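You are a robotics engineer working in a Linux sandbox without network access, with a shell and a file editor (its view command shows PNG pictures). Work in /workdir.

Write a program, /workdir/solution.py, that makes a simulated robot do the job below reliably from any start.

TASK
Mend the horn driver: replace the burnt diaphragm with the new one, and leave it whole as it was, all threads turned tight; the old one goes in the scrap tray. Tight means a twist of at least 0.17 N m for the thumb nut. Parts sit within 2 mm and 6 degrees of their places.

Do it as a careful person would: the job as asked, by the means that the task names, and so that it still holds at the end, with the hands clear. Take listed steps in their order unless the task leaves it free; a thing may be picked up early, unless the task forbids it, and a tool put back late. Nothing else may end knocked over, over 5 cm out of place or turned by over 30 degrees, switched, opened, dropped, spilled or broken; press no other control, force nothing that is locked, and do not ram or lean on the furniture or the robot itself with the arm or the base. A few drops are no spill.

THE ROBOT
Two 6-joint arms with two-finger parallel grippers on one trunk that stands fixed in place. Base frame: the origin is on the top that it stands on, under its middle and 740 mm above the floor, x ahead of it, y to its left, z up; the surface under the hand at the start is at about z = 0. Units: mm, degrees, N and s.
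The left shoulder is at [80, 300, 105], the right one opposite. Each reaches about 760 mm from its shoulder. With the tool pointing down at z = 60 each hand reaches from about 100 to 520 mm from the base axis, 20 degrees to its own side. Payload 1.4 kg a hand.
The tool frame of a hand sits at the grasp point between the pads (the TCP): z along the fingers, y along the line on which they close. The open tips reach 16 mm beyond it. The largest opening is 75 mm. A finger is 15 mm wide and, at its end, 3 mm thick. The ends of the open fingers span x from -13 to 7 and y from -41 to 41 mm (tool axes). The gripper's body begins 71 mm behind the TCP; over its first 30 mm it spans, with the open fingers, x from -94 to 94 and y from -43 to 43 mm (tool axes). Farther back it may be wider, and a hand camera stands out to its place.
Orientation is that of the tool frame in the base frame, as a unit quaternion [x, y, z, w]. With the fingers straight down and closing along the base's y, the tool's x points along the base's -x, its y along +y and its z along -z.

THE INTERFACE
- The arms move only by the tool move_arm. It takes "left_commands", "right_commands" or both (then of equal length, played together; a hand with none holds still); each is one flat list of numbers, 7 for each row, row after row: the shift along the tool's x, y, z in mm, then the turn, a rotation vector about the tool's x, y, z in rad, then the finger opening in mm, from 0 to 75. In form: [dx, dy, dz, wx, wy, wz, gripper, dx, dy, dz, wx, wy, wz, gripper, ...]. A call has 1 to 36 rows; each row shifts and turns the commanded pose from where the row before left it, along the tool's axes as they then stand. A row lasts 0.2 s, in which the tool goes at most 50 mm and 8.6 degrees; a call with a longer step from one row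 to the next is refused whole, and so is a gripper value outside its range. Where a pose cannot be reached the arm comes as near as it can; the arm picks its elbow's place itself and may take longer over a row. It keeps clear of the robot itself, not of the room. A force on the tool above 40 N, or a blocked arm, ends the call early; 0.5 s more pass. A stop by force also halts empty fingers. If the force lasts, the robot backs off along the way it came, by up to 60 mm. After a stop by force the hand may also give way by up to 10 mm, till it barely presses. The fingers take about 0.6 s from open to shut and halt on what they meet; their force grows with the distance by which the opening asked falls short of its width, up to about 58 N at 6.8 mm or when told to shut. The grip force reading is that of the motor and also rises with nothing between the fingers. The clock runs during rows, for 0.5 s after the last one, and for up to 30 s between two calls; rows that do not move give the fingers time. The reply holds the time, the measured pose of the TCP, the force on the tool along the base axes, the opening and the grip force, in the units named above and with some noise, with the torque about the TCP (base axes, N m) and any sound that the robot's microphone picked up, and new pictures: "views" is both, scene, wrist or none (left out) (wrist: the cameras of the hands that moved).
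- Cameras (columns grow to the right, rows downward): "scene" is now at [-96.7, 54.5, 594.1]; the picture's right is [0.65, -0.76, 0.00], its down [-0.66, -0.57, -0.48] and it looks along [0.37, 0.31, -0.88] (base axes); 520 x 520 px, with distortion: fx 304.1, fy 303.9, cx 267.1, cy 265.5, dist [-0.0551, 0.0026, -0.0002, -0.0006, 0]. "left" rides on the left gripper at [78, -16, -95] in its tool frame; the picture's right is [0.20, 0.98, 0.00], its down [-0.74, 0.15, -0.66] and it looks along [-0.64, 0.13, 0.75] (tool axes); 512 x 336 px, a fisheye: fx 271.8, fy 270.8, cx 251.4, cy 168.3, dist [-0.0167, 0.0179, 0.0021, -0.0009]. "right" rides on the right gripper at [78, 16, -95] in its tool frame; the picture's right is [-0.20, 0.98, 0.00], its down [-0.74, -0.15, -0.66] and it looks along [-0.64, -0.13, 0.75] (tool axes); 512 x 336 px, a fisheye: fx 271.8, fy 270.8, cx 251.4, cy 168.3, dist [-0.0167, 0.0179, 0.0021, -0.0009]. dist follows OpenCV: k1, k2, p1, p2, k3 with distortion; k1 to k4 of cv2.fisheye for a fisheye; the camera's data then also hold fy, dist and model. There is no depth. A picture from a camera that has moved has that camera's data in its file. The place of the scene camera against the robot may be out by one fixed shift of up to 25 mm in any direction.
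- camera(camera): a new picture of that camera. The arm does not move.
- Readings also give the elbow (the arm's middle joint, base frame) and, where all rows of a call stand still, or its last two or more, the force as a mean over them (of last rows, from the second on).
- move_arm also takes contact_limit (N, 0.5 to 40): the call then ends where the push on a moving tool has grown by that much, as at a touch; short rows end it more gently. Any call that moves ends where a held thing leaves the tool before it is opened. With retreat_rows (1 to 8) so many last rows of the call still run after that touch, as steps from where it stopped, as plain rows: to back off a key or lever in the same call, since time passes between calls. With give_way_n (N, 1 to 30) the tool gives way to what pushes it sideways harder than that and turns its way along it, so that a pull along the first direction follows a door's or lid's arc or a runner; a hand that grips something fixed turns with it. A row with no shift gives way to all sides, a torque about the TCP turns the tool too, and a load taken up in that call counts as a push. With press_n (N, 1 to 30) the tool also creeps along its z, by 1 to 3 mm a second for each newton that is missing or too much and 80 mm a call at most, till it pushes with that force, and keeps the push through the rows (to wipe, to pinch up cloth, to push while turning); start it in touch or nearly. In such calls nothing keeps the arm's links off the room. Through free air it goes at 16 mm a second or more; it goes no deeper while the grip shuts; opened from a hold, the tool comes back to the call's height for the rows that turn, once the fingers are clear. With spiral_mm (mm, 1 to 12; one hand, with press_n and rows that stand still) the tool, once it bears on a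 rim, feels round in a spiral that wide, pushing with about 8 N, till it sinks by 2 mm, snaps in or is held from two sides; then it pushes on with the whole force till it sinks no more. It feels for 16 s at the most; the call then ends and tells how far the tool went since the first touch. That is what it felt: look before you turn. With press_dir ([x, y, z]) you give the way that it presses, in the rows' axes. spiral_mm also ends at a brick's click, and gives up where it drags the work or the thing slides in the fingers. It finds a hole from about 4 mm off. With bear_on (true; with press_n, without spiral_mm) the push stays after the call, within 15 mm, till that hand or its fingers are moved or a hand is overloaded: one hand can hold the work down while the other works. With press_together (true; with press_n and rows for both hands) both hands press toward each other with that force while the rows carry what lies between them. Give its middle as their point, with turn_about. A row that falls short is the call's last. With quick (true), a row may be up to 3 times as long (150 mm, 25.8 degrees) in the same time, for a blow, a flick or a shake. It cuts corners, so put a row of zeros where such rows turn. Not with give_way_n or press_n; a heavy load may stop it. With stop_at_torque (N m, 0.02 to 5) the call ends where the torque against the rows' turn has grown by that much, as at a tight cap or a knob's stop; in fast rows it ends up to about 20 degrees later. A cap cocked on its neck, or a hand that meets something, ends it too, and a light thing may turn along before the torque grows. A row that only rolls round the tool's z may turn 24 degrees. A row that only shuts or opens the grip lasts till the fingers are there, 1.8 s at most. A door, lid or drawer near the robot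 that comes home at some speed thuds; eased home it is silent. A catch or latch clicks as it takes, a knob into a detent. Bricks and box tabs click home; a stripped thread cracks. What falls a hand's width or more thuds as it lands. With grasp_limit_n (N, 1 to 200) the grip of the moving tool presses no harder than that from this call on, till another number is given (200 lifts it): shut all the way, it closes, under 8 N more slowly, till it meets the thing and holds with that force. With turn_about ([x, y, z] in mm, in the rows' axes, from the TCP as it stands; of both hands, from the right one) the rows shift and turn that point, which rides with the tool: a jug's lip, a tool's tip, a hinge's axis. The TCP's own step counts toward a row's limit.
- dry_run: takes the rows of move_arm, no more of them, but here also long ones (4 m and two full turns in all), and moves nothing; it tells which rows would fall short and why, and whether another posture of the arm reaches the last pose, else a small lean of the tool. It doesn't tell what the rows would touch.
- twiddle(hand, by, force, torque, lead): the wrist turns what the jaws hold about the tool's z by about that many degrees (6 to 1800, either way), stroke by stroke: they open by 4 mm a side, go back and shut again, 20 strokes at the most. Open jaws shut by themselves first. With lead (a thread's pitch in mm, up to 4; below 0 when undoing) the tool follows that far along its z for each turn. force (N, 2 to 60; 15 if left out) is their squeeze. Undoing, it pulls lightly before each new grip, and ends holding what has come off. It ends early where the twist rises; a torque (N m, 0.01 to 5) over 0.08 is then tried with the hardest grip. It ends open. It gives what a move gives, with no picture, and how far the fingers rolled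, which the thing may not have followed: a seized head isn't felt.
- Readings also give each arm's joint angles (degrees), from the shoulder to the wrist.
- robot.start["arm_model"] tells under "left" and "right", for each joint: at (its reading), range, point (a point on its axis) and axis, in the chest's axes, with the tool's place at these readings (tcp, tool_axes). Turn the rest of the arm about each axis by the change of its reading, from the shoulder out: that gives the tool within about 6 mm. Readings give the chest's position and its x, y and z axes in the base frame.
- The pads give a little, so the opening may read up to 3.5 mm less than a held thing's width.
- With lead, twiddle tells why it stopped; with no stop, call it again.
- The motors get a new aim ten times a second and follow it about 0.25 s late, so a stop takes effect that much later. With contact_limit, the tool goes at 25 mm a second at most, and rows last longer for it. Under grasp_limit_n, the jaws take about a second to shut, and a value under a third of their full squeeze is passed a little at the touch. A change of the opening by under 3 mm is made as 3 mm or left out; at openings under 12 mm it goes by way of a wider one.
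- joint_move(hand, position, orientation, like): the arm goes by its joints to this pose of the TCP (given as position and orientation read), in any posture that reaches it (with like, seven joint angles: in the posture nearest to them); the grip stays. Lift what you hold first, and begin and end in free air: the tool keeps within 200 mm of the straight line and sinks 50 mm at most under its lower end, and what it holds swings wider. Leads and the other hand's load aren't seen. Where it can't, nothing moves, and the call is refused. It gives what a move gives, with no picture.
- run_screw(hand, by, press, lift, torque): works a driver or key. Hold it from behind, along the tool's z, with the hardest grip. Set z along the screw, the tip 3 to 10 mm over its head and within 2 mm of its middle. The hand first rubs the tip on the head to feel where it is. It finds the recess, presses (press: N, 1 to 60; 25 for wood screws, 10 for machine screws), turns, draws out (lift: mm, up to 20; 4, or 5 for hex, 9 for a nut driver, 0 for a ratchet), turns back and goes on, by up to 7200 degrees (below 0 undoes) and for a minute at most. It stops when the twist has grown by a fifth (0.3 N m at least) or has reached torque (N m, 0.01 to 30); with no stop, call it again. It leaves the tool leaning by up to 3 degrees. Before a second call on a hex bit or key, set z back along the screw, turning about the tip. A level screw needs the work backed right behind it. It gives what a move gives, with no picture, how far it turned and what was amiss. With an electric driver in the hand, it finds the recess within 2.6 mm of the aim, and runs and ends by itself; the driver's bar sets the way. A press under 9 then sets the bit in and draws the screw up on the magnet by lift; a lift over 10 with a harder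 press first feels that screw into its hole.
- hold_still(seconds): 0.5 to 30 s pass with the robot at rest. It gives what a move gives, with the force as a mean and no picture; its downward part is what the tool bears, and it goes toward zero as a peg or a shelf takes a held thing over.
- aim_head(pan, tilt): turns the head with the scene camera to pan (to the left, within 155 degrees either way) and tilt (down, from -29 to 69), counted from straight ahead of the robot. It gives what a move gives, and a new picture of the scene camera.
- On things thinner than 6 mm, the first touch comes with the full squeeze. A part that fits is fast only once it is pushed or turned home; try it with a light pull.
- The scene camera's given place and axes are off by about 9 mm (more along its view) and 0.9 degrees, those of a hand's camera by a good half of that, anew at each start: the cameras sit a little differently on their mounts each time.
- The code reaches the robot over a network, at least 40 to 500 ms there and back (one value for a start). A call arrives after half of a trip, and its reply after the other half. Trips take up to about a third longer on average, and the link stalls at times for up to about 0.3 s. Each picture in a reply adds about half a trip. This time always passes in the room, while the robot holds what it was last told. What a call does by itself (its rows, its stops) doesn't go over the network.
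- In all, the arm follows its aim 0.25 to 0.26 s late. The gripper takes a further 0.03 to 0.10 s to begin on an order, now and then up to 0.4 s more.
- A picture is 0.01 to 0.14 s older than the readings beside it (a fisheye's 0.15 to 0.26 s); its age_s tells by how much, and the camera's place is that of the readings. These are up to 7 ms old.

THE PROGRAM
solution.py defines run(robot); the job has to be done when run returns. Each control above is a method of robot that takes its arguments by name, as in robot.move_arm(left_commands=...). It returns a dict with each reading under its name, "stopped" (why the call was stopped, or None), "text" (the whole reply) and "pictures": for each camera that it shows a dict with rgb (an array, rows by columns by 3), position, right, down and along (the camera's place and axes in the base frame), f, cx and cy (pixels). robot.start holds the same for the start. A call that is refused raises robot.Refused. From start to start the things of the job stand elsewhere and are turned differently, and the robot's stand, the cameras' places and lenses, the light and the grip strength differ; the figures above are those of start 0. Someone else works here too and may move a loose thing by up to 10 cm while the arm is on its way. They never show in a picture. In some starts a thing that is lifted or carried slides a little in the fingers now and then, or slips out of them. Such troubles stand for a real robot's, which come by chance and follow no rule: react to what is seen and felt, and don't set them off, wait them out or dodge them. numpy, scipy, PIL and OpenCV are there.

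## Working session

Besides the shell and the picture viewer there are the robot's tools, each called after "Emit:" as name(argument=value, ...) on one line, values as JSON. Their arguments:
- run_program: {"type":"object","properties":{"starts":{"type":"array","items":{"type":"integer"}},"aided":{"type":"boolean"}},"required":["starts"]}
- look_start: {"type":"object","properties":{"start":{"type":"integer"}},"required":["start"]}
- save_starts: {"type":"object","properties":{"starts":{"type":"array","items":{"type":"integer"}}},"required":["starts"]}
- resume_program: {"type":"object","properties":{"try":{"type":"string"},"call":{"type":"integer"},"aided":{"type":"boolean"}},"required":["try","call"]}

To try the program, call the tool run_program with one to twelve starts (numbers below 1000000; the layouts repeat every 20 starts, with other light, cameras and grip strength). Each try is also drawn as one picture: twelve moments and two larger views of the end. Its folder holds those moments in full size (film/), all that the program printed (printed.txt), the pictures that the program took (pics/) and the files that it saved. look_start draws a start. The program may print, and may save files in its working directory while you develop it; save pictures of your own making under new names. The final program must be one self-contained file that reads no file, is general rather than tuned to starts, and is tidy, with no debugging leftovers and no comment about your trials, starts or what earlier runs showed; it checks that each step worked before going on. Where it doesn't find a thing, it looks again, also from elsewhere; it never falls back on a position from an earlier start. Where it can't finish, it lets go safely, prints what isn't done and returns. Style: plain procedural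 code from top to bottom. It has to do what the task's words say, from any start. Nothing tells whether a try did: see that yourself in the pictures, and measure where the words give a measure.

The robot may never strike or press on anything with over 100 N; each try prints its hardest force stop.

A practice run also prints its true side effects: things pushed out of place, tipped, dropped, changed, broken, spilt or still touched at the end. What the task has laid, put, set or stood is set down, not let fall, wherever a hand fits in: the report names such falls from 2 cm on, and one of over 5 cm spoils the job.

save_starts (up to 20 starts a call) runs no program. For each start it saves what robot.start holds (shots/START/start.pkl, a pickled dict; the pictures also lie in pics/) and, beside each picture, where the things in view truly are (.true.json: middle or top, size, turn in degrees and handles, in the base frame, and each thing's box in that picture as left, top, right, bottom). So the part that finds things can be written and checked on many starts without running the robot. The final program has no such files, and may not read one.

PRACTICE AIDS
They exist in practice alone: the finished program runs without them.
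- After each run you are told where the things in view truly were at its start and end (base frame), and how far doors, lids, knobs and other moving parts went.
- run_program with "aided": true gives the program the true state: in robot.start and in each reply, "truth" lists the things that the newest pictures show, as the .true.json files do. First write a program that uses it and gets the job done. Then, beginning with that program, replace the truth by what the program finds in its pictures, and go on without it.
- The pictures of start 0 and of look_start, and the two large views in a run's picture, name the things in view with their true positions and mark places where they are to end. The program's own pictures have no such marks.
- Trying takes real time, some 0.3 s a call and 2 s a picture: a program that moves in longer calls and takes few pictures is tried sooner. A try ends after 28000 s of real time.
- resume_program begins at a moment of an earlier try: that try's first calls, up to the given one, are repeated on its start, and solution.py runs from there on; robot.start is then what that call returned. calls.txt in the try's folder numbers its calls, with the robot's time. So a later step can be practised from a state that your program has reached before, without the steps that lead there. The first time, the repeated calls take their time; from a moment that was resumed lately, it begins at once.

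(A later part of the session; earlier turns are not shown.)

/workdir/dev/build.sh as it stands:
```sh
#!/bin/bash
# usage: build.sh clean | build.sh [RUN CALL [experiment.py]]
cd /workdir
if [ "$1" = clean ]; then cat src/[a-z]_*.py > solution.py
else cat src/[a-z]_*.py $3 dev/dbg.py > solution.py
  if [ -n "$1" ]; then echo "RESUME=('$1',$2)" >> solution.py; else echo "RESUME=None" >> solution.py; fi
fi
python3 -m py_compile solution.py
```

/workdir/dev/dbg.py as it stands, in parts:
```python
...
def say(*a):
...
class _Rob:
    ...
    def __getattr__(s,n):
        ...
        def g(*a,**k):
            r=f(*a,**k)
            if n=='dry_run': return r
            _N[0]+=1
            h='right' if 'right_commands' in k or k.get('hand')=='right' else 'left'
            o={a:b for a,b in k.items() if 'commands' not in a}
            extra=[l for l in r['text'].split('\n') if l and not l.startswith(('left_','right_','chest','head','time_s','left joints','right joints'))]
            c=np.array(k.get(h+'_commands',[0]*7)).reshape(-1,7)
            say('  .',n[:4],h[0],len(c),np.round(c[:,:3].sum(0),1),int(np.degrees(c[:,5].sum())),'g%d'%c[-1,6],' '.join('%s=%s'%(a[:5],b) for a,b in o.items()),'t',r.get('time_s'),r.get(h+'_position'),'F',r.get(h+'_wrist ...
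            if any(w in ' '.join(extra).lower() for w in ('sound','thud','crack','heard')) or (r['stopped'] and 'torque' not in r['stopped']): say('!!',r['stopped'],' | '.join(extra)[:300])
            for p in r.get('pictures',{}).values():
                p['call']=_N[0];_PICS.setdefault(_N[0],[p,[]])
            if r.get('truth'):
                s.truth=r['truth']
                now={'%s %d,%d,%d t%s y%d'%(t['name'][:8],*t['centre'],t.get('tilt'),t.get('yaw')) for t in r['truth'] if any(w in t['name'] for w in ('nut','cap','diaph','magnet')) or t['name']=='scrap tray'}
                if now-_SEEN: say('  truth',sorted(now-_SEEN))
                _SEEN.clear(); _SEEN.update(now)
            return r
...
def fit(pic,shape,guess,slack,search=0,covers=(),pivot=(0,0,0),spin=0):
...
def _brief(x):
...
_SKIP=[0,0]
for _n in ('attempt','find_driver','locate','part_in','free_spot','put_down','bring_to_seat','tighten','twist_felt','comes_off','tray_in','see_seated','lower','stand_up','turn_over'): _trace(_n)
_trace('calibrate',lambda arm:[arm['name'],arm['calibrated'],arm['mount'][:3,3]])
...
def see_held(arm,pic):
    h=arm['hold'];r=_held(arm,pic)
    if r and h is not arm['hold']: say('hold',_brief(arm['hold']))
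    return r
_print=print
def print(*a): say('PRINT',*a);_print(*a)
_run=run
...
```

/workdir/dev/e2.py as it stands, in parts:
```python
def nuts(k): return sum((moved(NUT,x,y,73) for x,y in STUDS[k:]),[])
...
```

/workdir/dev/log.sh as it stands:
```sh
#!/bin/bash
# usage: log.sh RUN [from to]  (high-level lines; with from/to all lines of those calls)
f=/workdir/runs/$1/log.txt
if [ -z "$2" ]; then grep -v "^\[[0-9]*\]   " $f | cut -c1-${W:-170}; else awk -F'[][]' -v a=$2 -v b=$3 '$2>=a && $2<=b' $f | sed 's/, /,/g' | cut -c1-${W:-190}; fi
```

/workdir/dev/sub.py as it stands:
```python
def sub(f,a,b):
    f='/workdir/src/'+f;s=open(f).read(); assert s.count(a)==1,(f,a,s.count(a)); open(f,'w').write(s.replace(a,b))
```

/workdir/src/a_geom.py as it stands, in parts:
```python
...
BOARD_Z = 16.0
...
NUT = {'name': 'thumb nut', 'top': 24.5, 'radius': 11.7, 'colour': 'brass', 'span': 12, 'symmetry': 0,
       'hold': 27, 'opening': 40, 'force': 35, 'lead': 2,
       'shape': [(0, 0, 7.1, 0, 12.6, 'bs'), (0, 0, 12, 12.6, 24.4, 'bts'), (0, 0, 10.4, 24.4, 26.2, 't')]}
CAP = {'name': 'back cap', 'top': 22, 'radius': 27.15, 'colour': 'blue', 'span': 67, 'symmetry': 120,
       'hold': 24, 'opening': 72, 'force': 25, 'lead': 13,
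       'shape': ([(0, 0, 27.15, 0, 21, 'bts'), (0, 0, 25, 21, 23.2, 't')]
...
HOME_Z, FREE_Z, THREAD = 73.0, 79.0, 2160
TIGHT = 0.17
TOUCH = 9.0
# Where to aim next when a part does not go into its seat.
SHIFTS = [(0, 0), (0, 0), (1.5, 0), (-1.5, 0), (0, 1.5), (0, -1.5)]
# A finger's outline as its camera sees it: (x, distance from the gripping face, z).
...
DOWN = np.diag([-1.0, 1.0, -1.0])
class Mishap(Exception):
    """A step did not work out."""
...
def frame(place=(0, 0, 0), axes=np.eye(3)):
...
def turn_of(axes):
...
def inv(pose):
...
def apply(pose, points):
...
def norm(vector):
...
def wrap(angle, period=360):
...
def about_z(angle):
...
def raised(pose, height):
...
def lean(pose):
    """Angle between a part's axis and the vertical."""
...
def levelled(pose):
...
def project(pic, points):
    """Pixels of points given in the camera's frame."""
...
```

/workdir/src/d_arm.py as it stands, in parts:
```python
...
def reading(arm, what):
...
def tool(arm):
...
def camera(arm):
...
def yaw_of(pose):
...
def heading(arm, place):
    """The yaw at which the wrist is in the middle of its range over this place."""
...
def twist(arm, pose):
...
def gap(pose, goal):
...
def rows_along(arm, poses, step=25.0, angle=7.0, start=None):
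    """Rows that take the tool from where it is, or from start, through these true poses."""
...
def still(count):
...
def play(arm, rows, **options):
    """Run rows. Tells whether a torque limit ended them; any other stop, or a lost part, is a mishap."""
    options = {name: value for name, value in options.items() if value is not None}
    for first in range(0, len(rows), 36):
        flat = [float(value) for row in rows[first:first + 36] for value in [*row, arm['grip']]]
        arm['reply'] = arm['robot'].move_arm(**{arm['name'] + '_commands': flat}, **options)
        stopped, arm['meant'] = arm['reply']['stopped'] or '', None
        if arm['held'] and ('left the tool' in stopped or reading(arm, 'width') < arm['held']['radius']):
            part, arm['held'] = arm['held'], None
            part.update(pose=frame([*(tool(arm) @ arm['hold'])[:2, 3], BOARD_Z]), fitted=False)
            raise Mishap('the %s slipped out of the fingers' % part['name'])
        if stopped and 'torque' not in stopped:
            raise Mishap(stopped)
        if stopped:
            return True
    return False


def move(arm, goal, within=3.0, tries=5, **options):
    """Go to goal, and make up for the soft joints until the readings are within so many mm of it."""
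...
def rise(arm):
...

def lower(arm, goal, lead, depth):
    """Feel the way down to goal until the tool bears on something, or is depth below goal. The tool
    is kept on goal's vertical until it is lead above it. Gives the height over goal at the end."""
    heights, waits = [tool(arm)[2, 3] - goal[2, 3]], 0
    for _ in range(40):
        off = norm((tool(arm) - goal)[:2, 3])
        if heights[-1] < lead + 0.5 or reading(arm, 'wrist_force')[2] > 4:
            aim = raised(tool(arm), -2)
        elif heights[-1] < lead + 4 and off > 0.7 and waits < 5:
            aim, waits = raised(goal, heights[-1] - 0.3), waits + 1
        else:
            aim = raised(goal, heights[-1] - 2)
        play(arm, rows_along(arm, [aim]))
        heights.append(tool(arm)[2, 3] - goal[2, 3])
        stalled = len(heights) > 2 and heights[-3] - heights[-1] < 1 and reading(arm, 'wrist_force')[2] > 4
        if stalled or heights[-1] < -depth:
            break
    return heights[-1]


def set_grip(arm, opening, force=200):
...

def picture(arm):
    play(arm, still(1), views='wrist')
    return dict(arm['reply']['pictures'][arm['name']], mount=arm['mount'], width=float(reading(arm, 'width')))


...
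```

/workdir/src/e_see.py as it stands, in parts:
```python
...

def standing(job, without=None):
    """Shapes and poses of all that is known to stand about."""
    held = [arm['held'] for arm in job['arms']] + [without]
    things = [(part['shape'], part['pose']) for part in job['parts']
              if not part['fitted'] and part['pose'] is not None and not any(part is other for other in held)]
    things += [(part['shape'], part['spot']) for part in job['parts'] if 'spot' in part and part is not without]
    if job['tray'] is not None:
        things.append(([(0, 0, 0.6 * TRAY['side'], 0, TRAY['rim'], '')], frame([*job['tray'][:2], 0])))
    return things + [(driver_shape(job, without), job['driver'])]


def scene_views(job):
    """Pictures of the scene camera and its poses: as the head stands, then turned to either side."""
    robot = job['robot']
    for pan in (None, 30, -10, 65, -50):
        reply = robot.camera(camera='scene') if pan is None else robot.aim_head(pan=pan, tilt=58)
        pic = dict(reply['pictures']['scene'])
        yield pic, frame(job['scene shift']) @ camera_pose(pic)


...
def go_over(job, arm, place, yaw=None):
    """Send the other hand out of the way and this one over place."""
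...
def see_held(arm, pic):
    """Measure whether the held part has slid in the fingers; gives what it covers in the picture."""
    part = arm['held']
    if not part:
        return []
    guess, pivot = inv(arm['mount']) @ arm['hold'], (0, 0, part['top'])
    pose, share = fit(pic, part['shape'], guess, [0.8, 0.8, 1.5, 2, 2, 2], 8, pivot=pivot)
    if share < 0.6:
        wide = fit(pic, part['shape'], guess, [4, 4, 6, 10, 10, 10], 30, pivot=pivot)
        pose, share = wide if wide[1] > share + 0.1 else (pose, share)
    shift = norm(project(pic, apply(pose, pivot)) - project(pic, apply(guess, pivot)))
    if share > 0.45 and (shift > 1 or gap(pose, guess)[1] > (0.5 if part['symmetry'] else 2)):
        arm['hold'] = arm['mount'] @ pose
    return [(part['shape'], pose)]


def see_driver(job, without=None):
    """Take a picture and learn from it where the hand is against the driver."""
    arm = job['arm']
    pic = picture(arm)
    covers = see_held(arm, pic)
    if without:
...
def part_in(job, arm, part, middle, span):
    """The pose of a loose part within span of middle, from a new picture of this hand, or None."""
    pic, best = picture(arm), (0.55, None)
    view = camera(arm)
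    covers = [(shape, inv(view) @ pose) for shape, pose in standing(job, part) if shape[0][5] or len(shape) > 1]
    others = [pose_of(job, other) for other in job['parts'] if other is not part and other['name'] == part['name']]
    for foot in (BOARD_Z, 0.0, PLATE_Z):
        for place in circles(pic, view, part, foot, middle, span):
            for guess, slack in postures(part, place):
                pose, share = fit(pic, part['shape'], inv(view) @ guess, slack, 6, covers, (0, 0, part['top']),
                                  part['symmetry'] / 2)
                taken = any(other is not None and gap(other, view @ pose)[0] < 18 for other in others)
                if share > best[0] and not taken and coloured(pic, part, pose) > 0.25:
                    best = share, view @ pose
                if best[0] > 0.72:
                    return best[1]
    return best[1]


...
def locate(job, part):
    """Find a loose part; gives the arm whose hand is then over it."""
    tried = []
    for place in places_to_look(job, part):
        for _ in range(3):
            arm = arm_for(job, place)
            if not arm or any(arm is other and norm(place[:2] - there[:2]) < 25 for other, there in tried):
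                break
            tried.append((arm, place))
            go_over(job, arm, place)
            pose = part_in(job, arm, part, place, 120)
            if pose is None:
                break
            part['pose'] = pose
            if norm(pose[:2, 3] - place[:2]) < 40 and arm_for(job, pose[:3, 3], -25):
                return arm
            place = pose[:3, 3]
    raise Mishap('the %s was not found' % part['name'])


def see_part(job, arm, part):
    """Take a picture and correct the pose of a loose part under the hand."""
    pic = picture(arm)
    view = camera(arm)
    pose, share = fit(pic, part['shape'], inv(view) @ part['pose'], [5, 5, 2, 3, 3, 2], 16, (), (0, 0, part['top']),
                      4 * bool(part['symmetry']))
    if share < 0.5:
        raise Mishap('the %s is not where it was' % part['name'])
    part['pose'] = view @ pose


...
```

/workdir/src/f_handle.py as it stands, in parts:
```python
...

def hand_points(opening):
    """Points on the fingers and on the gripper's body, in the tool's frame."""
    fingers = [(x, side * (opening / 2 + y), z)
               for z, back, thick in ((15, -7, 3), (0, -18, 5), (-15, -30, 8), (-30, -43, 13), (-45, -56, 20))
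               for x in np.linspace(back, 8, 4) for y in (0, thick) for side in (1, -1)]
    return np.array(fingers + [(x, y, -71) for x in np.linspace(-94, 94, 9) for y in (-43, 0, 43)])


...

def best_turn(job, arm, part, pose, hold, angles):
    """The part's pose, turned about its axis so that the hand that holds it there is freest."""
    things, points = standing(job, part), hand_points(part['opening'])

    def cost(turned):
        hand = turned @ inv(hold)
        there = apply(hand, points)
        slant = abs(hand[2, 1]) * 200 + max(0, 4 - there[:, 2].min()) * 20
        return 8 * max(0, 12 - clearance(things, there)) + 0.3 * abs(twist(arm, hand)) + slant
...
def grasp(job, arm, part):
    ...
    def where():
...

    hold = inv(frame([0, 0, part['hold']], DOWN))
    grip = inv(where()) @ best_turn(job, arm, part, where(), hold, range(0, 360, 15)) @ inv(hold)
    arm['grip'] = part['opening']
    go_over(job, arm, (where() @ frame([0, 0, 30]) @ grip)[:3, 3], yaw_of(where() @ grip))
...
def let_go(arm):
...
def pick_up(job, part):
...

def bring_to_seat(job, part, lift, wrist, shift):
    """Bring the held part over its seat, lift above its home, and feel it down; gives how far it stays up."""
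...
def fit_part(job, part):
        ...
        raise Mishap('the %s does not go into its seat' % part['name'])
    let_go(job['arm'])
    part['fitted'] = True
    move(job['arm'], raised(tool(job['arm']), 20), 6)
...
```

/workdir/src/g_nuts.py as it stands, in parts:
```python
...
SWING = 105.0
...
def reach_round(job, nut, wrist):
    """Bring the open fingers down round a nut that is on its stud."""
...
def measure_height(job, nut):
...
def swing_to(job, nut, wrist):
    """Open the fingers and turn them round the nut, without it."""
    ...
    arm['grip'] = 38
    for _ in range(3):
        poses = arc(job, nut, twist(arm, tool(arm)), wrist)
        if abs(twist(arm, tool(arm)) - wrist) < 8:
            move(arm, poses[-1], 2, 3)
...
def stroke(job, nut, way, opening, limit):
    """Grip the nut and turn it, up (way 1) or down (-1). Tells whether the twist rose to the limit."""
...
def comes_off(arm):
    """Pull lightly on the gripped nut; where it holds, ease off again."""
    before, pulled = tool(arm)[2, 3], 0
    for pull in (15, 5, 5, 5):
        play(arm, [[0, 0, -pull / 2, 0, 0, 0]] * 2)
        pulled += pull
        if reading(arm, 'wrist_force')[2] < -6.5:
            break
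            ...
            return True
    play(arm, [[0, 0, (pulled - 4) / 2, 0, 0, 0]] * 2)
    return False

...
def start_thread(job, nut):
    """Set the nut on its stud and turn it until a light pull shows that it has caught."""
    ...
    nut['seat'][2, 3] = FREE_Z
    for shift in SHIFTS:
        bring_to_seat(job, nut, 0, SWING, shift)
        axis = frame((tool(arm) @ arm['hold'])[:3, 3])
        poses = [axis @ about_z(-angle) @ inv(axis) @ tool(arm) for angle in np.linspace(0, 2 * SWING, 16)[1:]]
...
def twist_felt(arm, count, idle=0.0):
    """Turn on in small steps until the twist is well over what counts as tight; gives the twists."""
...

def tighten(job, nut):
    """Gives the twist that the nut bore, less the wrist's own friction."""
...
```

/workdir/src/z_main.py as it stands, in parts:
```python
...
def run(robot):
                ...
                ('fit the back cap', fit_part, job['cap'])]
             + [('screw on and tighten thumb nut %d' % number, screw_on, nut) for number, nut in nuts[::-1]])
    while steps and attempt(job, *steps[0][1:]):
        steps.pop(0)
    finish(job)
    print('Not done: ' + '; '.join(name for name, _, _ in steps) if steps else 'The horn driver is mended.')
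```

```bash
cd /workdir
python3 - <<'E'
exec(open('dev/sub.py').read())
sub('a_geom.py',"'hold': 27, 'opening': 40, 'force': 35, 'lead': 2,","'hold': 26, 'opening': 40, 'force': 50, 'lead': 2.2,")
sub('a_geom.py',"'force': 25, 'lead': 13","'force': 35, 'lead': 13")
sub('a_geom.py',"""# Where to aim next when a part does not go into its seat.
SHIFTS = [(0, 0), (0, 0), (1.5, 0), (-1.5, 0), (0, 1.5), (0, -1.5)]""","""# Where to slide a part to, in turn, until it sinks into its seat.
SHIFTS = [(0, 0), (0, 0), (1.3, 0), (-1.3, 0), (0, 1.3), (0, -1.3)]""")
sub('d_arm.py','''def lower(arm, goal, lead, depth):
    """Feel the way down to goal until the tool bears on something, or is depth below goal. The tool
    is kept on goal's vertical until it is lead above it. Gives the height over goal at the end."""
    heights, waits = [tool(arm)[2, 3] - goal[2, 3]], 0
    for _ in range(40):
        off = norm((tool(arm) - goal)[:2, 3])
        if heights[-1] < lead + 0.5 or reading(arm, 'wrist_force')[2] > 4:
            aim = raised(tool(arm), -2)
        elif heights[-1] < lead + 4 and off > 0.7 and waits < 5:
            aim, waits = raised(goal, heights[-1] - 0.3), waits + 1
        else:
            aim = raised(goal, heights[-1] - 2)
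        play(arm, rows_along(arm, [aim]))
        heights.append(tool(arm)[2, 3] - goal[2, 3])
        stalled = len(heights) > 2 and heights[-3] - heights[-1] < 1 and reading(arm, 'wrist_force')[2] > 4
        if stalled or heights[-1] < -depth:
            break
    return heights[-1]
''','''def lower(arm, goal, lead, depth):
    """Feel the way down to goal until the tool bears on something, or is depth below goal. The tool
    is kept on goal's vertical until it is lead above it. Gives the height over goal at the end."""
    heights = [tool(arm)[2, 3] - goal[2, 3]]
    for _ in range(40):
        free = heights[-1] > lead + 0.5 and reading(arm, 'wrist_force')[2] < 3
        play(arm, rows_along(arm, [raised(goal, heights[-1] - 2) if free else raised(tool(arm), -2)]))
        heights.append(tool(arm)[2, 3] - goal[2, 3])
        stalled = len(heights) > 2 and heights[-3] - heights[-1] < 1 and reading(arm, 'wrist_force')[2] > 4
        if stalled or heights[-1] < -depth:
            break
    return heights[-1]
''')
sub('d_arm.py','''def picture(arm):
    play(arm, still(1), views='wrist')''','''def picture(arm, rows=()):
    play(arm, [*rows, *still(1)], views='wrist')''')
sub('e_see.py','''    shift = norm(project(pic, apply(pose, pivot)) - project(pic, apply(guess, pivot)))
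    if share > 0.45 and (shift > 1 or gap(pose, guess)[1] > (0.5 if part['symmetry'] else 2)):
        arm['hold'] = arm['mount'] @ pose
    return [(part['shape'], pose)]


def see_driver(job, without=None):
    """Take a picture and learn from it where the hand is against the driver."""
    arm = job['arm']
    pic = picture(arm)
''','''    was, now = apply(guess, pivot), apply(pose, pivot)
    if share > 0.45:
        slid = part['symmetry'] or norm(now - was) > 0.8 or gap(pose, guess)[1] > 2
        arm['hold'] = arm['mount'] @ (pose if slid else frame(now * norm(was) / norm(now) - was) @ guess)
    return [(part['shape'], pose)]


def see_driver(job, without=None, rows=()):
    """Take a picture, after these rows, and learn from it where the hand is against the driver."""
    arm = job['arm']
    pic = picture(arm, rows)
''')
sub('e_see.py','''    pose, share = fit(pic, part['shape'], inv(view) @ part['pose'], [5, 5, 2, 3, 3, 2], 16, (), (0, 0, part['top']),
                      4 * bool(part['symmetry']))
''','''    pose, share = fit(pic, part['shape'], inv(view) @ part['pose'], [5, 5, 2, 3, 3, 2], 16,
                      covers_of(job, part, view), (0, 0, part['top']), 4 * bool(part['symmetry']))
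''')
sub('e_see.py','''    covers = [(shape, inv(view) @ pose) for shape, pose in standing(job, part) if shape[0][5] or len(shape) > 1]
''','''    covers = covers_of(job, part, view)
''')
sub('e_see.py','''def scene_views(job):''','''def covers_of(job, part, view):
    """What may hide a loose part from a camera."""
    return [(shape, inv(view) @ pose) for shape, pose in standing(job, part, False)]


def scene_views(job):''')
sub('e_see.py','''def standing(job, without=None):
    """Shapes and poses of all that is known to stand about."""''','''def standing(job, without=None, spaces=True):
    """Shapes and poses of all that is known to stand about, and of the spaces to be kept free."""''')
sub('e_see.py','''    things += [(part['shape'], part['spot']) for part in job['parts'] if 'spot' in part and part is not without]
    if job['tray'] is not None:
''','''    if spaces:
        things += [(part['shape'], part['spot']) for part in job['parts'] if 'spot' in part and part is not without]
    if spaces and job['tray'] is not None:
''')
sub('e_see.py','''            part['pose'] = pose
            if norm(pose[:2, 3]''','''            if part['symmetry']:
                turned = turn_of((inv(pose) @ part['pose'])[:3, :3])[2]
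                pose = pose @ about_z(turned - wrap(turned, part['symmetry']))
            part['pose'] = pose
            if norm(pose[:2, 3]''')
sub('d_arm.py',"""            part.update(pose=frame([*(tool(arm) @ arm['hold'])[:2, 3], BOARD_Z]), fitted=False)
""","""            last = levelled(tool(arm) @ arm['hold'])
            part.update(pose=raised(last, BOARD_Z - last[2, 3]), fitted=False)
""")
sub('f_handle.py','''def hand_points(opening):
    """Points on the fingers and on the gripper's body, in the tool's frame."""''','''def hand_points(arm, opening):
    """Points on the fingers, on the gripper's body and on the camera's line of sight, in the tool's frame."""''')
sub('f_handle.py','''    return np.array(fingers + [(x, y, -71) for x in np.linspace(-94, 94, 9) for y in (-43, 0, 43)])
''','''    body = [(x, y, -71) for x in np.linspace(-94, 94, 9) for y in (-43, 0, 43)]
    return np.vstack([fingers, body, np.linspace([12, 0, 5], arm['mount'][:3, 3], 12)])
''')
sub('f_handle.py','''def best_turn(job, arm, part, pose, hold, angles):
    """The part's pose, turned about its axis so that the hand that holds it there is freest."""
    things, points = standing(job, part), hand_points(part['opening'])
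''','''def best_turn(job, arm, part, pose, hold, angles):
    """The part's pose, turned about its axis so that the hand that holds it there is freest."""
    things, points = standing(job, part), hand_points(arm, part['opening'])
''')
sub('f_handle.py','''    hold = inv(frame([0, 0, part['hold']], DOWN))
    grip = inv(where()) @ best_turn(job, arm, part, where(), hold, range(0, 360, 15)) @ inv(hold)
''','''    hold, angles = inv(frame([0, 0, part['hold']], DOWN)), range(0, 360, 15)
    if part['symmetry']:
        angles = [angle for angle in angles if abs(twist(arm, job['driver'] @ about_z(angle) @ inv(hold))) < 95]
    grip = inv(where()) @ best_turn(job, arm, part, where(), hold, angles) @ inv(hold)
''')
s=open('src/f_handle.py').read()
i=s.index('def bring_to_seat'); j=s.index("    let_go(job['arm'])\n    part['fitted'] = True")
s=s[:i]+'''def slide_in(job, part, goal):
    """Slide the held part towards its seat, bearing lightly on the rim, until it sinks in."""
    arm = job['arm']
    for shift in SHIFTS:
        for _ in range(4):
            here = tool(arm)[:3, 3]
            if here[2] - goal()[2, 3] < part['lead'] - min(3, part['lead'] / 2):
                return True
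            way = goal()[:2, 3] + shift - here[:2]
            step = [*way * np.clip(norm(way), 1.0, 2.0) / max(norm(way), 0.3),
                    np.clip(reading(arm, 'wrist_force')[2] - 5.5, -2, 1)]
            see_driver(job, rows=rows_along(arm, [frame(here + step, goal()[:3, :3])]))
            if norm(way) < 0.4:
                break
    return False


def bring_to_seat(job, part, wrist):
    """Bring the held part down into its seat; tells whether it got there. A nut is first set down
    beside its thread, since the height of that touch tells best how far it is from the camera."""
    arm, nut = job['arm'], part['name'] == NUT['name']
    place = (job['driver'] @ part['seat'])[:3, 3]
    angle = heading(arm, place) + wrist - yaw_of(job['driver'] @ part['seat'] @ inv(arm['hold']))

    def goal():
        return job['driver'] @ part['seat'] @ about_z(0 if part['symmetry'] else angle) @ inv(arm['hold'])

    aside = frame([0, 3 * nut, 0])
    go_over(job, arm, goal()[:3, 3], yaw_of(goal()))
    see_driver(job)
    for height, within in ((14, 3), (7, 1.5)):
        move(arm, raised(goal(), part['lead'] + height) @ aside, within)
        see_driver(job)
    height = lower(arm, goal() @ aside, part['lead'], 5)
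    if height < 3 and not nut:
        return True
    see_driver(job)
    error = tool(arm)[2, 3] - goal()[2, 3] - part['lead']
    if abs(error) > 5:
        return False
    sight = apply(arm['hold'], [0, 0, part['top']]) - arm['mount'][:3, 3]
    arm['hold'] = frame(sight / sight[2] * error * (not part['symmetry'])) @ arm['hold']
    return slide_in(job, part, goal) and lower(arm, goal(), part['lead'], 5) < 3


def fit_part(job, part):
    """Put the diaphragm or the cap in its seat, and see that it sits there."""
    pick_up(job, part)
    if not any(bring_to_seat(job, part, 0) for _ in range(2)):
        raise Mishap('the %s does not go into its seat' % part['name'])
'''+s[j:]
open('src/f_handle.py','w').write(s)
sub('g_nuts.py','''    for shift in SHIFTS:
        bring_to_seat(job, nut, 0, SWING, shift)
''','''    for _ in range(3):
        bring_to_seat(job, nut, SWING)
''')
E
sed -i "s/'stand_up','turn_over'/'stand_up','turn_over','slide_in'/" dev/dbg.py
python3 - <<'E'
s=open('/workdir/dev/dbg.py').read()
s=s.replace("if r and h is not arm['hold']: say('hold',_brief(arm['hold']))","if r and (gap(h,arm['hold'])[0]>.6 or gap(h,arm['hold'])[1]>1.5): say('hold',_brief(arm['hold']))")
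s=s.replace("_print=print","""_sd=see_driver
def see_driver(job,*a,**k):
    r=_sd(job,*a,**k);arm=job['arm']
    if arm['held']:
        rel=inv(job['driver']@arm['held']['seat'])@tool(arm)@arm['hold'];say('  rel',np.round(rel[:3,3],1),'Fz',reading(arm,'wrist_force')[2],'tilt %.1f'%lean(rel),'yaw %.1f'%turn_of(rel[:3,:3])[2])
    return r
_print=print""")
open('/workdir/dev/dbg.py','w').write(s)
E
cat > dev/e7.py <<'E'

def experiment(job):
    arm=job['arm'];cap=job['cap'];cap.update(force=35)
    for n in job['nuts']: n.update({k:NUT[k] for k in ('hold','force','lead')})
    pick_up(job,cap)
    for k in range(3):
        try: bring_to_seat(job,cap,0)
        except Mishap as m: say('M',m)
    let_go(arm);cap['fitted']=True
    for nut in job['nuts'][::-1]:
        rise(arm);pick_up(job,nut);nut['seat'][2,3]=FREE_Z
        for k in range(2):
            try: bring_to_seat(job,nut,SWING)
            except Mishap as m: say('M',m)
        start_thread(job,nut)
E
dev/build.sh 015_start2 361 dev/e7.py; python3 dev/lint.py
```

```text
unused [] long []
```

Emit:
resume_program(try="015_start2", call=361, aided=true)

```text
start 2: the program ran to its end; ended at 1026 s after 406 calls; force stops 0; side effects: hd nut0 is still touched; picture: runs/017_start2/film.png
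truly, at the start (base frame, mm): new diaphragm middle [290.0, -211.0, 27.0], turned 120.0 degrees; driver back cap middle [271.0, 105.0, 80.0], turned -90.0 degrees; thumb nut middle [229.0, 105.0, 86.0], turned -90.0 degrees; thumb nut middle [313.0, 57.0, 86.0], turned -90.0 degrees; thumb nut middle [313.0, 153.0, 86.0], turned -90.0 degrees; scrap tray inside top [255.0, 260.0, 20.0], turned -90.0 degrees; yellow patch plug middle [413.0, -394.0, 7.0], turned 0.0 degrees; green patch plug middle [413.0, 414.0, 7.0], turned 180.0 degrees; scrap tray middle [255.0, 260.0, 29.0], turned -90.0 degrees; yellow patch plug middle [327.0, -394.0, 7.0], turned 0.0 degrees; driver leaflet middle [571.0, 351.0, 133.0], turned -89.0 degrees; green patch plug middle [327.0, 414.0, 7.0], turned -180.0 degrees; blue patch plug middle [288.0, -394.0, 7.0], turned 0.0 degrees; red patch plug middle [288.0, 414.0, 7.0], turned 180.0 degrees; horn driver magnet middle [285.0, 105.0, 49.0], turned -90.0 degrees; yellow patch lead middle [370.0, -500.0, 3.0]
truly, at the end (base frame, mm): driver back cap middle [270.0, 104.0, 80.0], turned -90.0 degrees; thumb nut middle [230.0, 103.0, 91.0], turned -179.0 degrees; thumb nut middle [314.0, 55.0, 91.0], turned -173.0 degrees; burnt diaphragm middle [260.0, 260.0, 31.0], turned -59.0 degrees; scrap tray inside top [255.0, 260.0, 20.0], turned -90.0 degrees; horn driver magnet middle [285.0, 104.0, 49.0], turned -90.0 degrees; driver board middle [315.0, 10.0, 12.0], turned -90.0 degrees; yellow patch plug middle [413.0, -394.0, 7.0], turned 0.0 degrees; scrap tray middle [255.0, 260.0, 29.0], turned -90.0 degrees; yellow patch plug middle [327.0, -394.0, 7.0], turned 0.0 degrees; blue patch plug middle [288.0, -394.0, 7.0], turned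 0.0 degrees; yellow patch lead middle [370.0, -500.0, 3.0]; blue patch plug middle [202.0, -394.0, 7.0], turned 0.0 degrees; blue patch lead middle [245.0, -500.0, 3.0]; red patch plug middle [202.0, 414.0, 7.0], turned -180.0 degrees; red patch plug middle [288.0, 414.0, 7.0], turned 180.0 degrees
```

```bash
cd /workdir && grep -E "  rel |slide_in|bring_to_seat|^\[[0-9]*\] M |^\[[0-9]*\] hold|comes_off" runs/017_start2/log.txt | sed 's/, /,/g; s/  rel //; s/ tilt / t/; s/ yaw .*//; s/ Fz / F/; s/thumb nut//; s/<bring_to_seat.*->/\nSEAT/; s/<slide_in.*->/slide/' | sed 's/^\[[0-9]*\] *\[/[/' | tr '\n' ' ' | sed 's/SEAT \(True\|False\)/SEAT \1\n/g' | cut -c1-700
```

```text
[-1.4,-0.0,42.9] F-0.8 t1.3 [-0.9,-0.2,27.1] F-0.7 t0.5 [-0.5,-0.7,21.2] F-0.8 t0.7 [399]  SEAT True
 [1.4,0.6,43.5] F-0.7 t1.3 [0.6,0.8,26.0] F-0.3 t1.0 [-1.0,0.8,20.0] F0.5 t0.3 [421]  SEAT True
 [1.0,0.0,42.2] F-1.6 t1.3 [1.0,-0.2,25.8] F-1.1 t0.9 [-0.4,0.0,20.7] F0.6 t0.3 [444]  SEAT True
 [1.0,-0.2,27.9] F-0.1 t0.9 [-3.2,3.4,16.4] F-0.1 t0.4 [-1.9,3.0,9.0] F0.1 t0.4 [-2.5,0.8,3.4] F4.3 t0.2 [-2.3,1.6,2.2] F3.6 t0.3 [-2.4,1.6,2.2] F2.9 t0.3 [-2.4,1.4,2.4] F4.2 t0.4 [-2.4,1.3,2.4] F7.0 t0.7 [-2.5,1.2,2.3] F5.2 t0.7 [-2.4,0.9,2.5] F6.7 t0.6 [-2.4,0.7,2.6] F5.2 t0.5 [-2.2,0.7,2.3] F5.7 t0.5 [-1.8,0.0,0.2] F5.2 t0.3 [488] slide True [490]  SEAT True
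 [-0.6,-2.0,29.8] F-1.1 t1.8 [-1.9,1.8,17.0] F0.1 t0.1 [500] hold [0.5,-0.5,26.6]/3 [-3.2,1.4,8.8] F0.7 t2.1 [-1.5,0.6,2.8] F5.7 t0.4 [-1.4,1.1,2.2] F2.4 t0.4 [-1.3,1.1,2.3] F2.9 t0.1 [-1.3,1.1,2.3] F4.2 t0.1 [0.3,0.6,2.3] F5.0 t0.7 [0.5,0.5,2.4] F5.3 t0.8 [0.6,0.6,2.3] F7.9 t0.8 [0.5,-0.2,0.1] F7.0 t0.5 [513] slide True [515]  SEAT True
 [-1.6,-5.0,27.5] F-1.2 t3.7 [-3.7,4.9,17.9] F0.5 t0.2 [-2.7,2.3,10.0] F0.9 t0.5 [530] hold [1.1,-0.6,26.7]/5 [-3.4,-0.4,2.4] F5.0 t2.2 [-3.5,0.0,1.8] F2.1 t1.6 [-3.5,0.4,1.5] F2.1 t0.1 [-3.4,0.1,1.7] F4.4 t0.1 [-3.3,0.3,1.5] F3.4 t0.2 [-3.3,0.2,1.6] F5.3 t0.3 [-3.1,0.4,1.3] F6.7 t0.8 [-2.9,-0.3,1.9] F6.3 t0.8 [-2.9,0.4,1.4] F7.7 t0.5 [-2.8,-0.1,1.7] F5.6 t0.5 [-2.7,-0.1,1.6] F6.5 t0.4 [1.0,-0.7,0.6] F5.8 t0.3 [541] slide True [543]  SEAT True
 [548] <comes_off -> False [1.9,-1.2,32.4] F0.8 t1.4 [-1.2,2.5,16.3] F0.3 t0.5 [-2.2,1.4,9.0] F-1.2 t0.3 [-3.3,0.9,2.1] F6.2 t0.2 [-3.3,0.8,2.2] F4.1 t0.2 [-3.3,0.7,2.2] F4.0 t0.1 [-3.3,0.7,2.2] F4.9 t0.2 [-3.2,0.6,2.2] F5.2 t0.3 [-3.1,0.5,2.2] F4.2 t0.5 [-3.1,0.4,2.1] F5.6 t0.6 [-3.0,0.3,2.2] F7.2 t0.6 [-3.0,0.3,2.2] F5.3 t0.6 [-2.8,0.2,2.1] F6.5 t0.6 [0.8,-0.3,0.0] F4.1 t0.1 [593] slide True [595]  SEAT True
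 [1.4,-1.0,31.0] F-1.2 t1.8 [-2.2,1.7,15.7] F-0.4 t0.3 [-3.5,1.4,9.4] F-1.4 t0.3 [-2.5,0.5,2.2] F4.9 t0.1 [-2.5,0.5,2.2] F4.2 t0.1 [-2.6,0.5,2.2] F2.9 t0.2 [-2.5,0.5,2.2] F4.3 t0.1 [-2.4,0.4,2.2] F5.7 t0.3 [-2.4,0.4,2.2] F4.7 t0.5 [-2.4,0.4,2.2] F5.5 t0.6 [-2.3,0.4,2.2] F6.3 t0.6 [0.6,-0.5,0.3] F4.9 t0.2 [619] slide True [621]  SEAT True
 [0.8,-1.0,30.6] F-2.5 t2.0 [-2.4,1.2,18.7] F-0.9 t0.5 [-2.4,0.5,7.5] F-0.9 t0.3 [-2.9,0.6,2.4] F4.9 t0.1 [-2.9,0.7,2.2] F6.1 t0.1 [-2.9,0.6,2.2] F4.9 t0.2 [-2.8,0.6,2.2] F4.8 t0.2 [-2.7,0.5,2.2] F3.7 t0.5 [-2.7,0.5,2.2] F6.2 t0.5 [-2.6,0.4,2.2] F7.5 t0.5 [-2.5,0.4,2.2] F5.5 t0.5 [-2.2,0.3,2.2] F6.2 t0.4 [-2.3,0.3,2.2] F7.3 t0.5 [-1.2,-0.1,2.3] F3.8 t0.4 [656] hold [0.5,-0.5,25.4]/1 [0.6,-0.6,0.6] F5.2 t0.2 [656] slide True [658]  SEAT True
 [663] <comes_off -> False [684] hold [0.4,-0.7,27.6]/1 [2.6,-1.0,31.4] F-0.7 t1.8 [-2.5,3.2,17.1] F0.3 t0.5 [-1.5,2.0,9.4] F0.1 t0.3 [-2.4,2.1,2.2] F5.1 t0.2 [-2.4,2.0,2.3] F3.8 t0.2 [-2.4,2.0,2.2] F5.1 t0.2 [-2.4,1.8,2.3] F5.8 t0.2 [-2.4,1.8,2.2] F6.6 t0.3 [-2.4,1.8,2.3] F6.0 t0.6 [-2.4,1.7,2.2] F5.5 t0.6 [-2.4,1.7,2.2] F4.4 t0.6 [0.7,-0.5,0.1] F4.9 t0.2 [706] slide True [708]  SEAT True
 [-0.3,-2.2,29.5] F-0.7 t2.2 [-2.1,3.7,15.6] F0.5 t0.2 [-1.5,1.6,9.4] F0.7 t0.1 [-3.2,2.2,2.3] F3.7 t0.3 [-3.1,2.3,2.1] F6.1 t0.2 [-3.1,2.2,2.2] F3.5 t0.1 [-3.1,2.1,2.2] F5.1 t0.2 [-3.1,2.1,2.2] F5.2 t0.1 [-3.0,2.0,2.2] F4.7 t0.2 [-3.0,1.9,2.2] F4.1 t0.3 [1.0,-0.6,0.2] F5.8 t0.5 [729] slide True [731]  SEAT True
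 [1.1,-1.6,29.5] F-1.5 t2.3 [-3.0,3.0,14.6] F0.5 t0.1 [-2.9,1.0,7.9] F-0.5 t0.3 [-2.8,1.0,2.3] F4.8 t0.1 [-2.7,1.1,2.2] F3.7 t0.2 [-2.7,1.1,2.2] F4.1 t0.3 [-2.7,1.1,2.2] F5.2 t0.3 [-2.6,1.1,2.2] F5.2 t0.6 [-2.6,1.1,2.2] F4.4 t0.7 [-2.5,1.1,2.2] F6.2 t0.7 [-2.3,1.1,2.1] F6.1 t0.6 [-2.3,0.9,2.0] F7.9 t0.6 [-2.1,0.9,2.0] F5.1 t0.5 [0.7,-0.4,0.2] F5.8 t0.2 [759] slide True [761]  SEAT True
 [766] <comes_off -> False 
```

```bash
cd /workdir && W=150 dev/log.sh 017_start2 746 767 | grep "move" | sed 's/  \. move l//; s/ g0 / /; s/ w [0-9.]* [0-9.]*//; s/views=wrist//' | cut -c1-125; W=150 dev/log.sh 017_start2 494 530 | grep "hold\|n=3" | cut -c1-90 | head -12
```

```text
[746]  1 [0.1,-0.0,2.0] 0  t 996.6 [223.2,93.0,114.5] F [1.4,-0.9,1.3] M [0.03,0.05,-0.04] j [72.7,96.1]  
[747]  1 [0.0,-0.0,2.0] 0  t 997.5 [223.5,93.7,114.5] F [1.3,-0.9,3.6] M [0.03,0.01,0.03] j [72.4,96.0]  
[748]  1 [0.1,0.0,2.0] 0  t 998.4 [223.5,93.6,114.4] F [1.8,-0.9,4.8] M [0.09,-0.02,-0.02] j [72.4,96.1]  
[749]  1 [0.0,0.0,0.0] 0  t 999.2 [223.5,93.6,114.4] F [0.8,-0.9,4.8] M [0.08,0.02,0.02] j [72.4,96.1]  
[750]  2 [-0.6,-1.9,0.7] 0  t 1000.7 [223.6,93.6,114.3] F [0.2,-1.0,3.7] M [0.06,-0.01,-0.01] j [72.3,96.0]  
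[751]  2 [-0.5,-1.9,1.8] 0  t 1002.1 [223.9,93.8,114.1] F [-1.0,-0.3,4.1] M [0.0,-0.04,0.03] j [72.2,95.6]  
[752]  2 [-0.4,-2.0,1.4] 0  t 1003.6 [224.1,93.9,114.1] F [-1.5,1.3,5.2] M [0.05,-0.01,0.0] j [72.2,95.5]  
[753]  2 [-0.4,-2.0,0.3] 0  t 1005.1 [224.6,93.8,114.0] F [-1.8,2.0,5.2] M [0.02,-0.05,0.0] j [72.9,95.5]  
[754]  2 [-0.4,-2.0,0.2] 0  t 1006.6 [225.0,93.6,113.7] F [-1.9,2.1,4.4] M [0.04,0.01,-0.01] j [73.0,95.5]  
[755]  2 [-0.4,-2.0,1.0] 0  t 1008.0 [225.1,93.5,113.7] F [-1.0,1.2,6.2] M [0.07,0.05,0.0] j [73.0,95.6]  
[756]  2 [-0.4,-2.0,-0.8] 0  t 1009.6 [224.8,93.1,113.7] F [-0.4,0.9,6.1] M [0.05,0.02,-0.02] j [73.0,95.8]  
[757]  2 [-0.4,-2.0,-0.7] 0  t 1011.1 [225.4,93.3,113.8] F [-0.8,-0.2,7.9] M [0.09,0.05,-0.01] j [73.0,96.2]  
[758]  2 [-0.9,-1.8,-1.0] 0  t 1012.7 [225.3,92.9,114.0] F [-2.1,1.1,5.1] M [0.04,0.11,-0.01] j [73.0,96.3]  
[759]  2 [-0.8,-1.8,0.4] 0  t 1014.3 [228.3,92.3,112.2] F [-0.3,0.2,5.8] M [0.11,0.14,-0.04] j [71.9,96.2]  
[760]  1 [0.1,-0.0,2.0] 0  t 1015.5 [228.1,92.2,112.2] F [-0.5,0.5,6.7] M [0.08,0.1,-0.01] j [71.9,96.2]  
[761]  1 [0.1,0.0,2.0] 0  t 1016.4 [228.0,91.9,112.1] F [-0.9,0.7,9.0] M [0.12,0.07,0.02] j [71.9,96.2]  
[762]  15 [-8.9,-2.1,-1.2] 209 quick=True stop_=0.25 t 1020.1 [232.3,89.1,114.2] F [-3.4,1.0,10.2] M [-0.02,0.18,0.06] j [69.
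[763]  2 [0.0,0.0,-15.0] 0  t 1021.2 [232.4,89.0,114.7] F [-3.5,2.8,-2.5] M [-0.17,-0.03,0.06] j [69.5,-95.4]  
[764]  2 [0.0,0.0,-5.0] 0  t 1022.3 [232.7,88.8,114.7] F [-2.3,3.1,-5.9] M [-0.19,-0.1,-0.02] j [69.9,-95.5]  
[765]  2 [0.0,0.0,-5.0] 0  t 1023.5 [232.8,88.8,114.9] F [-2.5,4.1,-10.0] M [-0.2,-0.2,0.05] j [70.4,-95.6]  
[766]  2 [0.0,0.0,21.0] 0  t 1024.6 [232.6,88.6,114.2] F [-1.2,-1.3,7.7] M [0.3,0.33,0.03] j [69.9,-95.6]  
[767]  2 [0.0,0.0,0.0] 0 g38 grasp=200 t 1025.9 [237.2,83.9,111.3] F [-0.4,-0.6,1.0] M [0.04,0.09,0.01] j [67.3,-96.1]  
[495]   fit n=3 q 0.85 d [-0.1,-0.0,0.1] [0.7,1.7,0.0]
[498]   fit n=3 q 0.82 d [-0.1,0.1,0.1] [1.2,1.3,-0.0]
[500]   fit n=3 q 0.88 d [-0.2,0.2,0.4] [1.4,1.6,-0.0]
[500] hold [0.5,-0.5,26.6]/3
[506]   fit n=3 q 0.89 d [-0.2,0.0,0.3] [0.7,0.4,-0.0]
[507]   fit n=3 q 0.85 d [-0.2,0.2,0.3] [0.5,0.4,0.0]
[508]   fit n=3 q 0.86 d [-0.2,0.1,0.3] [0.5,0.3,-0.0]
[509]   fit n=3 q 0.85 d [-0.2,0.2,0.3] [0.4,0.3,-0.0]
[510]   fit n=3 q 0.85 d [-0.2,0.1,0.3] [0.6,0.2,-0.0]
[511]   fit n=3 q 0.84 d [-0.2,0.1,0.3] [0.6,0.1,0.0]
[512]   fit n=3 q 0.87 d [-0.2,0.1,0.2] [0.6,0.0,-0.0]
[513]   fit n=3 q 0.86 d [-0.1,0.1,0.3] [1.1,1.3,0.0]
```

```bash
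cd /workdir
python3 - <<'E'
exec(open('dev/sub.py').read())
sub('f_handle.py','''    arm = job['arm']
    for shift in SHIFTS:
        for _ in range(4):
            here = tool(arm)[:3, 3]
            if here[2] - goal()[2, 3] < part['lead'] - min(3, part['lead'] / 2):
                return True
            way = goal()[:2, 3] + shift - here[:2]
            step = [*way * np.clip(norm(way), 1.0, 2.0) / max(norm(way), 0.3),
                    np.clip(reading(arm, 'wrist_force')[2] - 5.5, -2, 1)]
            see_driver(job, rows=rows_along(arm, [frame(here + step, goal()[:3, :3])]))
            if norm(way) < 0.4:
                break
    return False
''','''    arm, sunk = job['arm'], False
    asked = tool(arm)[:2, 3]
    for shift in np.repeat(SHIFTS, 4, 0):
        here = tool(arm)[:3, 3]
        way = goal()[:2, 3] + shift - here[:2]
        step = np.r_[way * np.clip(2 * norm(way), 1, 3) / max(norm(way), 0.4),
                     np.clip(reading(arm, 'wrist_force')[2] - 5, -2, 1)]
        see_driver(job, rows=rows_along(arm, [frame(here + step, goal()[:3, :3])]))
        asked = asked + step[:2]
        sunk = tool(arm)[2, 3] - goal()[2, 3] < part['lead'] - min(3, part['lead'] / 2)
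        if sunk or norm(asked - here[:2]) > 35:
            break
    play(arm, rows_along(arm, [frame([*0.5 * (tool(arm)[:2, 3] - asked), 0]) @ tool(arm)]))
    return sunk
''')
sub('f_handle.py',"""    return slide_in(job, part, goal) and lower(arm, goal(), part['lead'], 5) < 3
""","""    return slide_in(job, part, goal) and (nut or lower(arm, goal(), part['lead'], 5) < 3)
""")
sub('g_nuts.py',"""    before, pulled = tool(arm)[2, 3], 0
    for pull in (15, 5, 5, 5):
        play(arm, [[0, 0, -pull / 2, 0, 0, 0]] * 2)
        pulled += pull
""","""    before = tool(arm)[2, 3]
    for pull in (15, 5, 5, 5, 5):
        play(arm, [[0, 0, -pull / 2, 0, 0, 0]] * 2)
""")
sub('g_nuts.py',"""    play(arm, [[0, 0, (pulled - 4) / 2, 0, 0, 0]] * 2)
""","""    play(arm, [[0, 0, 0.6 * abs(reading(arm, 'wrist_force')[2]), 0, 0, 0]] * 2)
""")
s=open('src/g_nuts.py').read()
i=s.index('def tighten(')
s=s[:i]+'''def run_down(job, nut):
    """Turn a nut, with the fingers round it, down to its seat."""
    for count in range(20):
        swing_to(job, nut, SWING)
        if count in (0, 5):
            measure_height(job, nut)
            swing_to(job, nut, SWING)
        if stroke(job, nut, -1, 20, 0.14) or nut['seat'][2, 3] < HOME_Z - 0.6:
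            swing_to(job, nut, 50)
            measure_height(job, nut)
            if nut['seat'][2, 3] < HOME_Z + 1.3:
                return
    raise Mishap('a thumb nut does not go down its stud')


def screw_on(job, nut, wrist=SWING):
    if nut['fitted']:
        reach_round(job, nut, wrist)
    else:
        start_thread(job, nut)
    if nut['seat'][2, 3] > HOME_Z + 1.3:
        run_down(job, nut)


def tighten(job, nut):
    """Turn on until the nut bears the twist, over and above the wrist's own friction."""
    arm = job['arm']
    screw_on(job, nut, 50)
    for _ in range(3):
        idle = np.mean(twist_felt(arm, 4)[1:])
        set_grip(arm, 0)
        twists = twist_felt(arm, 14, idle)
        set_grip(arm, 38)
        if np.mean(twists[-2:] if len(twists) < 14 else twists[-6:]) > TIGHT + 0.04:
            return
        run_down(job, nut)
    raise Mishap('a thumb nut does not get tight')
'''
open('src/g_nuts.py','w').write(s)
sub('z_main.py',"""             + [('screw on and tighten thumb nut %d' % number, screw_on, nut) for number, nut in nuts[::-1]])
""","""             + [('screw on thumb nut %d' % number, screw_on, nut) for number, nut in nuts[::-1]]
             + [('tighten thumb nut %d' % number, tighten, nut) for number, nut in nuts])
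""")
sub('z_main.py',"""    print('Not done: ' + '; '.join(name for name, _, _ in steps) if steps else 'The horn driver is mended.')""",
"""    print('Not done: ' + '; '.join(name for name, _, _ in steps) if steps else 'The horn driver is mended.')""")
sub('f_handle.py',"""    """+'''"""Put the diaphragm or the cap in its seat, and see that it sits there."""''',"""    """+'''"""Put the diaphragm or the cap in its seat, and see that it sits there."""''')
s=open('/workdir/dev/dbg.py').read()
s=s.replace("def print(*a): say('PRINT',*a);_print(*a)","def print(*a): say('PRINT',*a);_print(' '.join(map(str,a))[:70])")
s=s.replace("            for p in r.get('pictures'","            if c[-1,6]==0 and n=='move_arm' and r[h+'_finger_force']<3 and r[h+'_width']>15: say('!! DIP',r[h+'_width'],r[h+'_finger_force'],'t',r['time_s'])\n            for p in r.get('pictures'")
open('/workdir/dev/dbg.py','w').write(s)
E
cat > dev/sum.sh <<'E'
#!/bin/bash
# usage: sum.sh RUNNUMBER : one short block per start
for d in /workdir/runs/$1_*; do echo "== $(basename $d) $(tail -1 $d/log.txt | cut -c1-30) slides $(grep -c 'slide_in.*True' $d/log.txt)/$(grep -c 'slide_in' $d/log.txt) twists $(grep 'twist_felt 14' $d/log.txt | sed 's/.*, \(.*\), \(.*\)\]/\1,\2/' | tr '\n' ' ')"
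grep -E "PRINT Try|PRINT Not|PRINT The .* hand|!! |Traceback" $d/log.txt | sed 's/PRINT Trying again: //; s/stopped in row [0-9]* (\([lr]\)[a-z]* hand):/\1/; s/; the commanded pose is now the measured one//; s/|.*//' | cut -c1-90 | head -${2:-8}; done
E
chmod +x dev/sum.sh; dev/build.sh; python3 dev/lint.py
```

```text
unused [] long []
```

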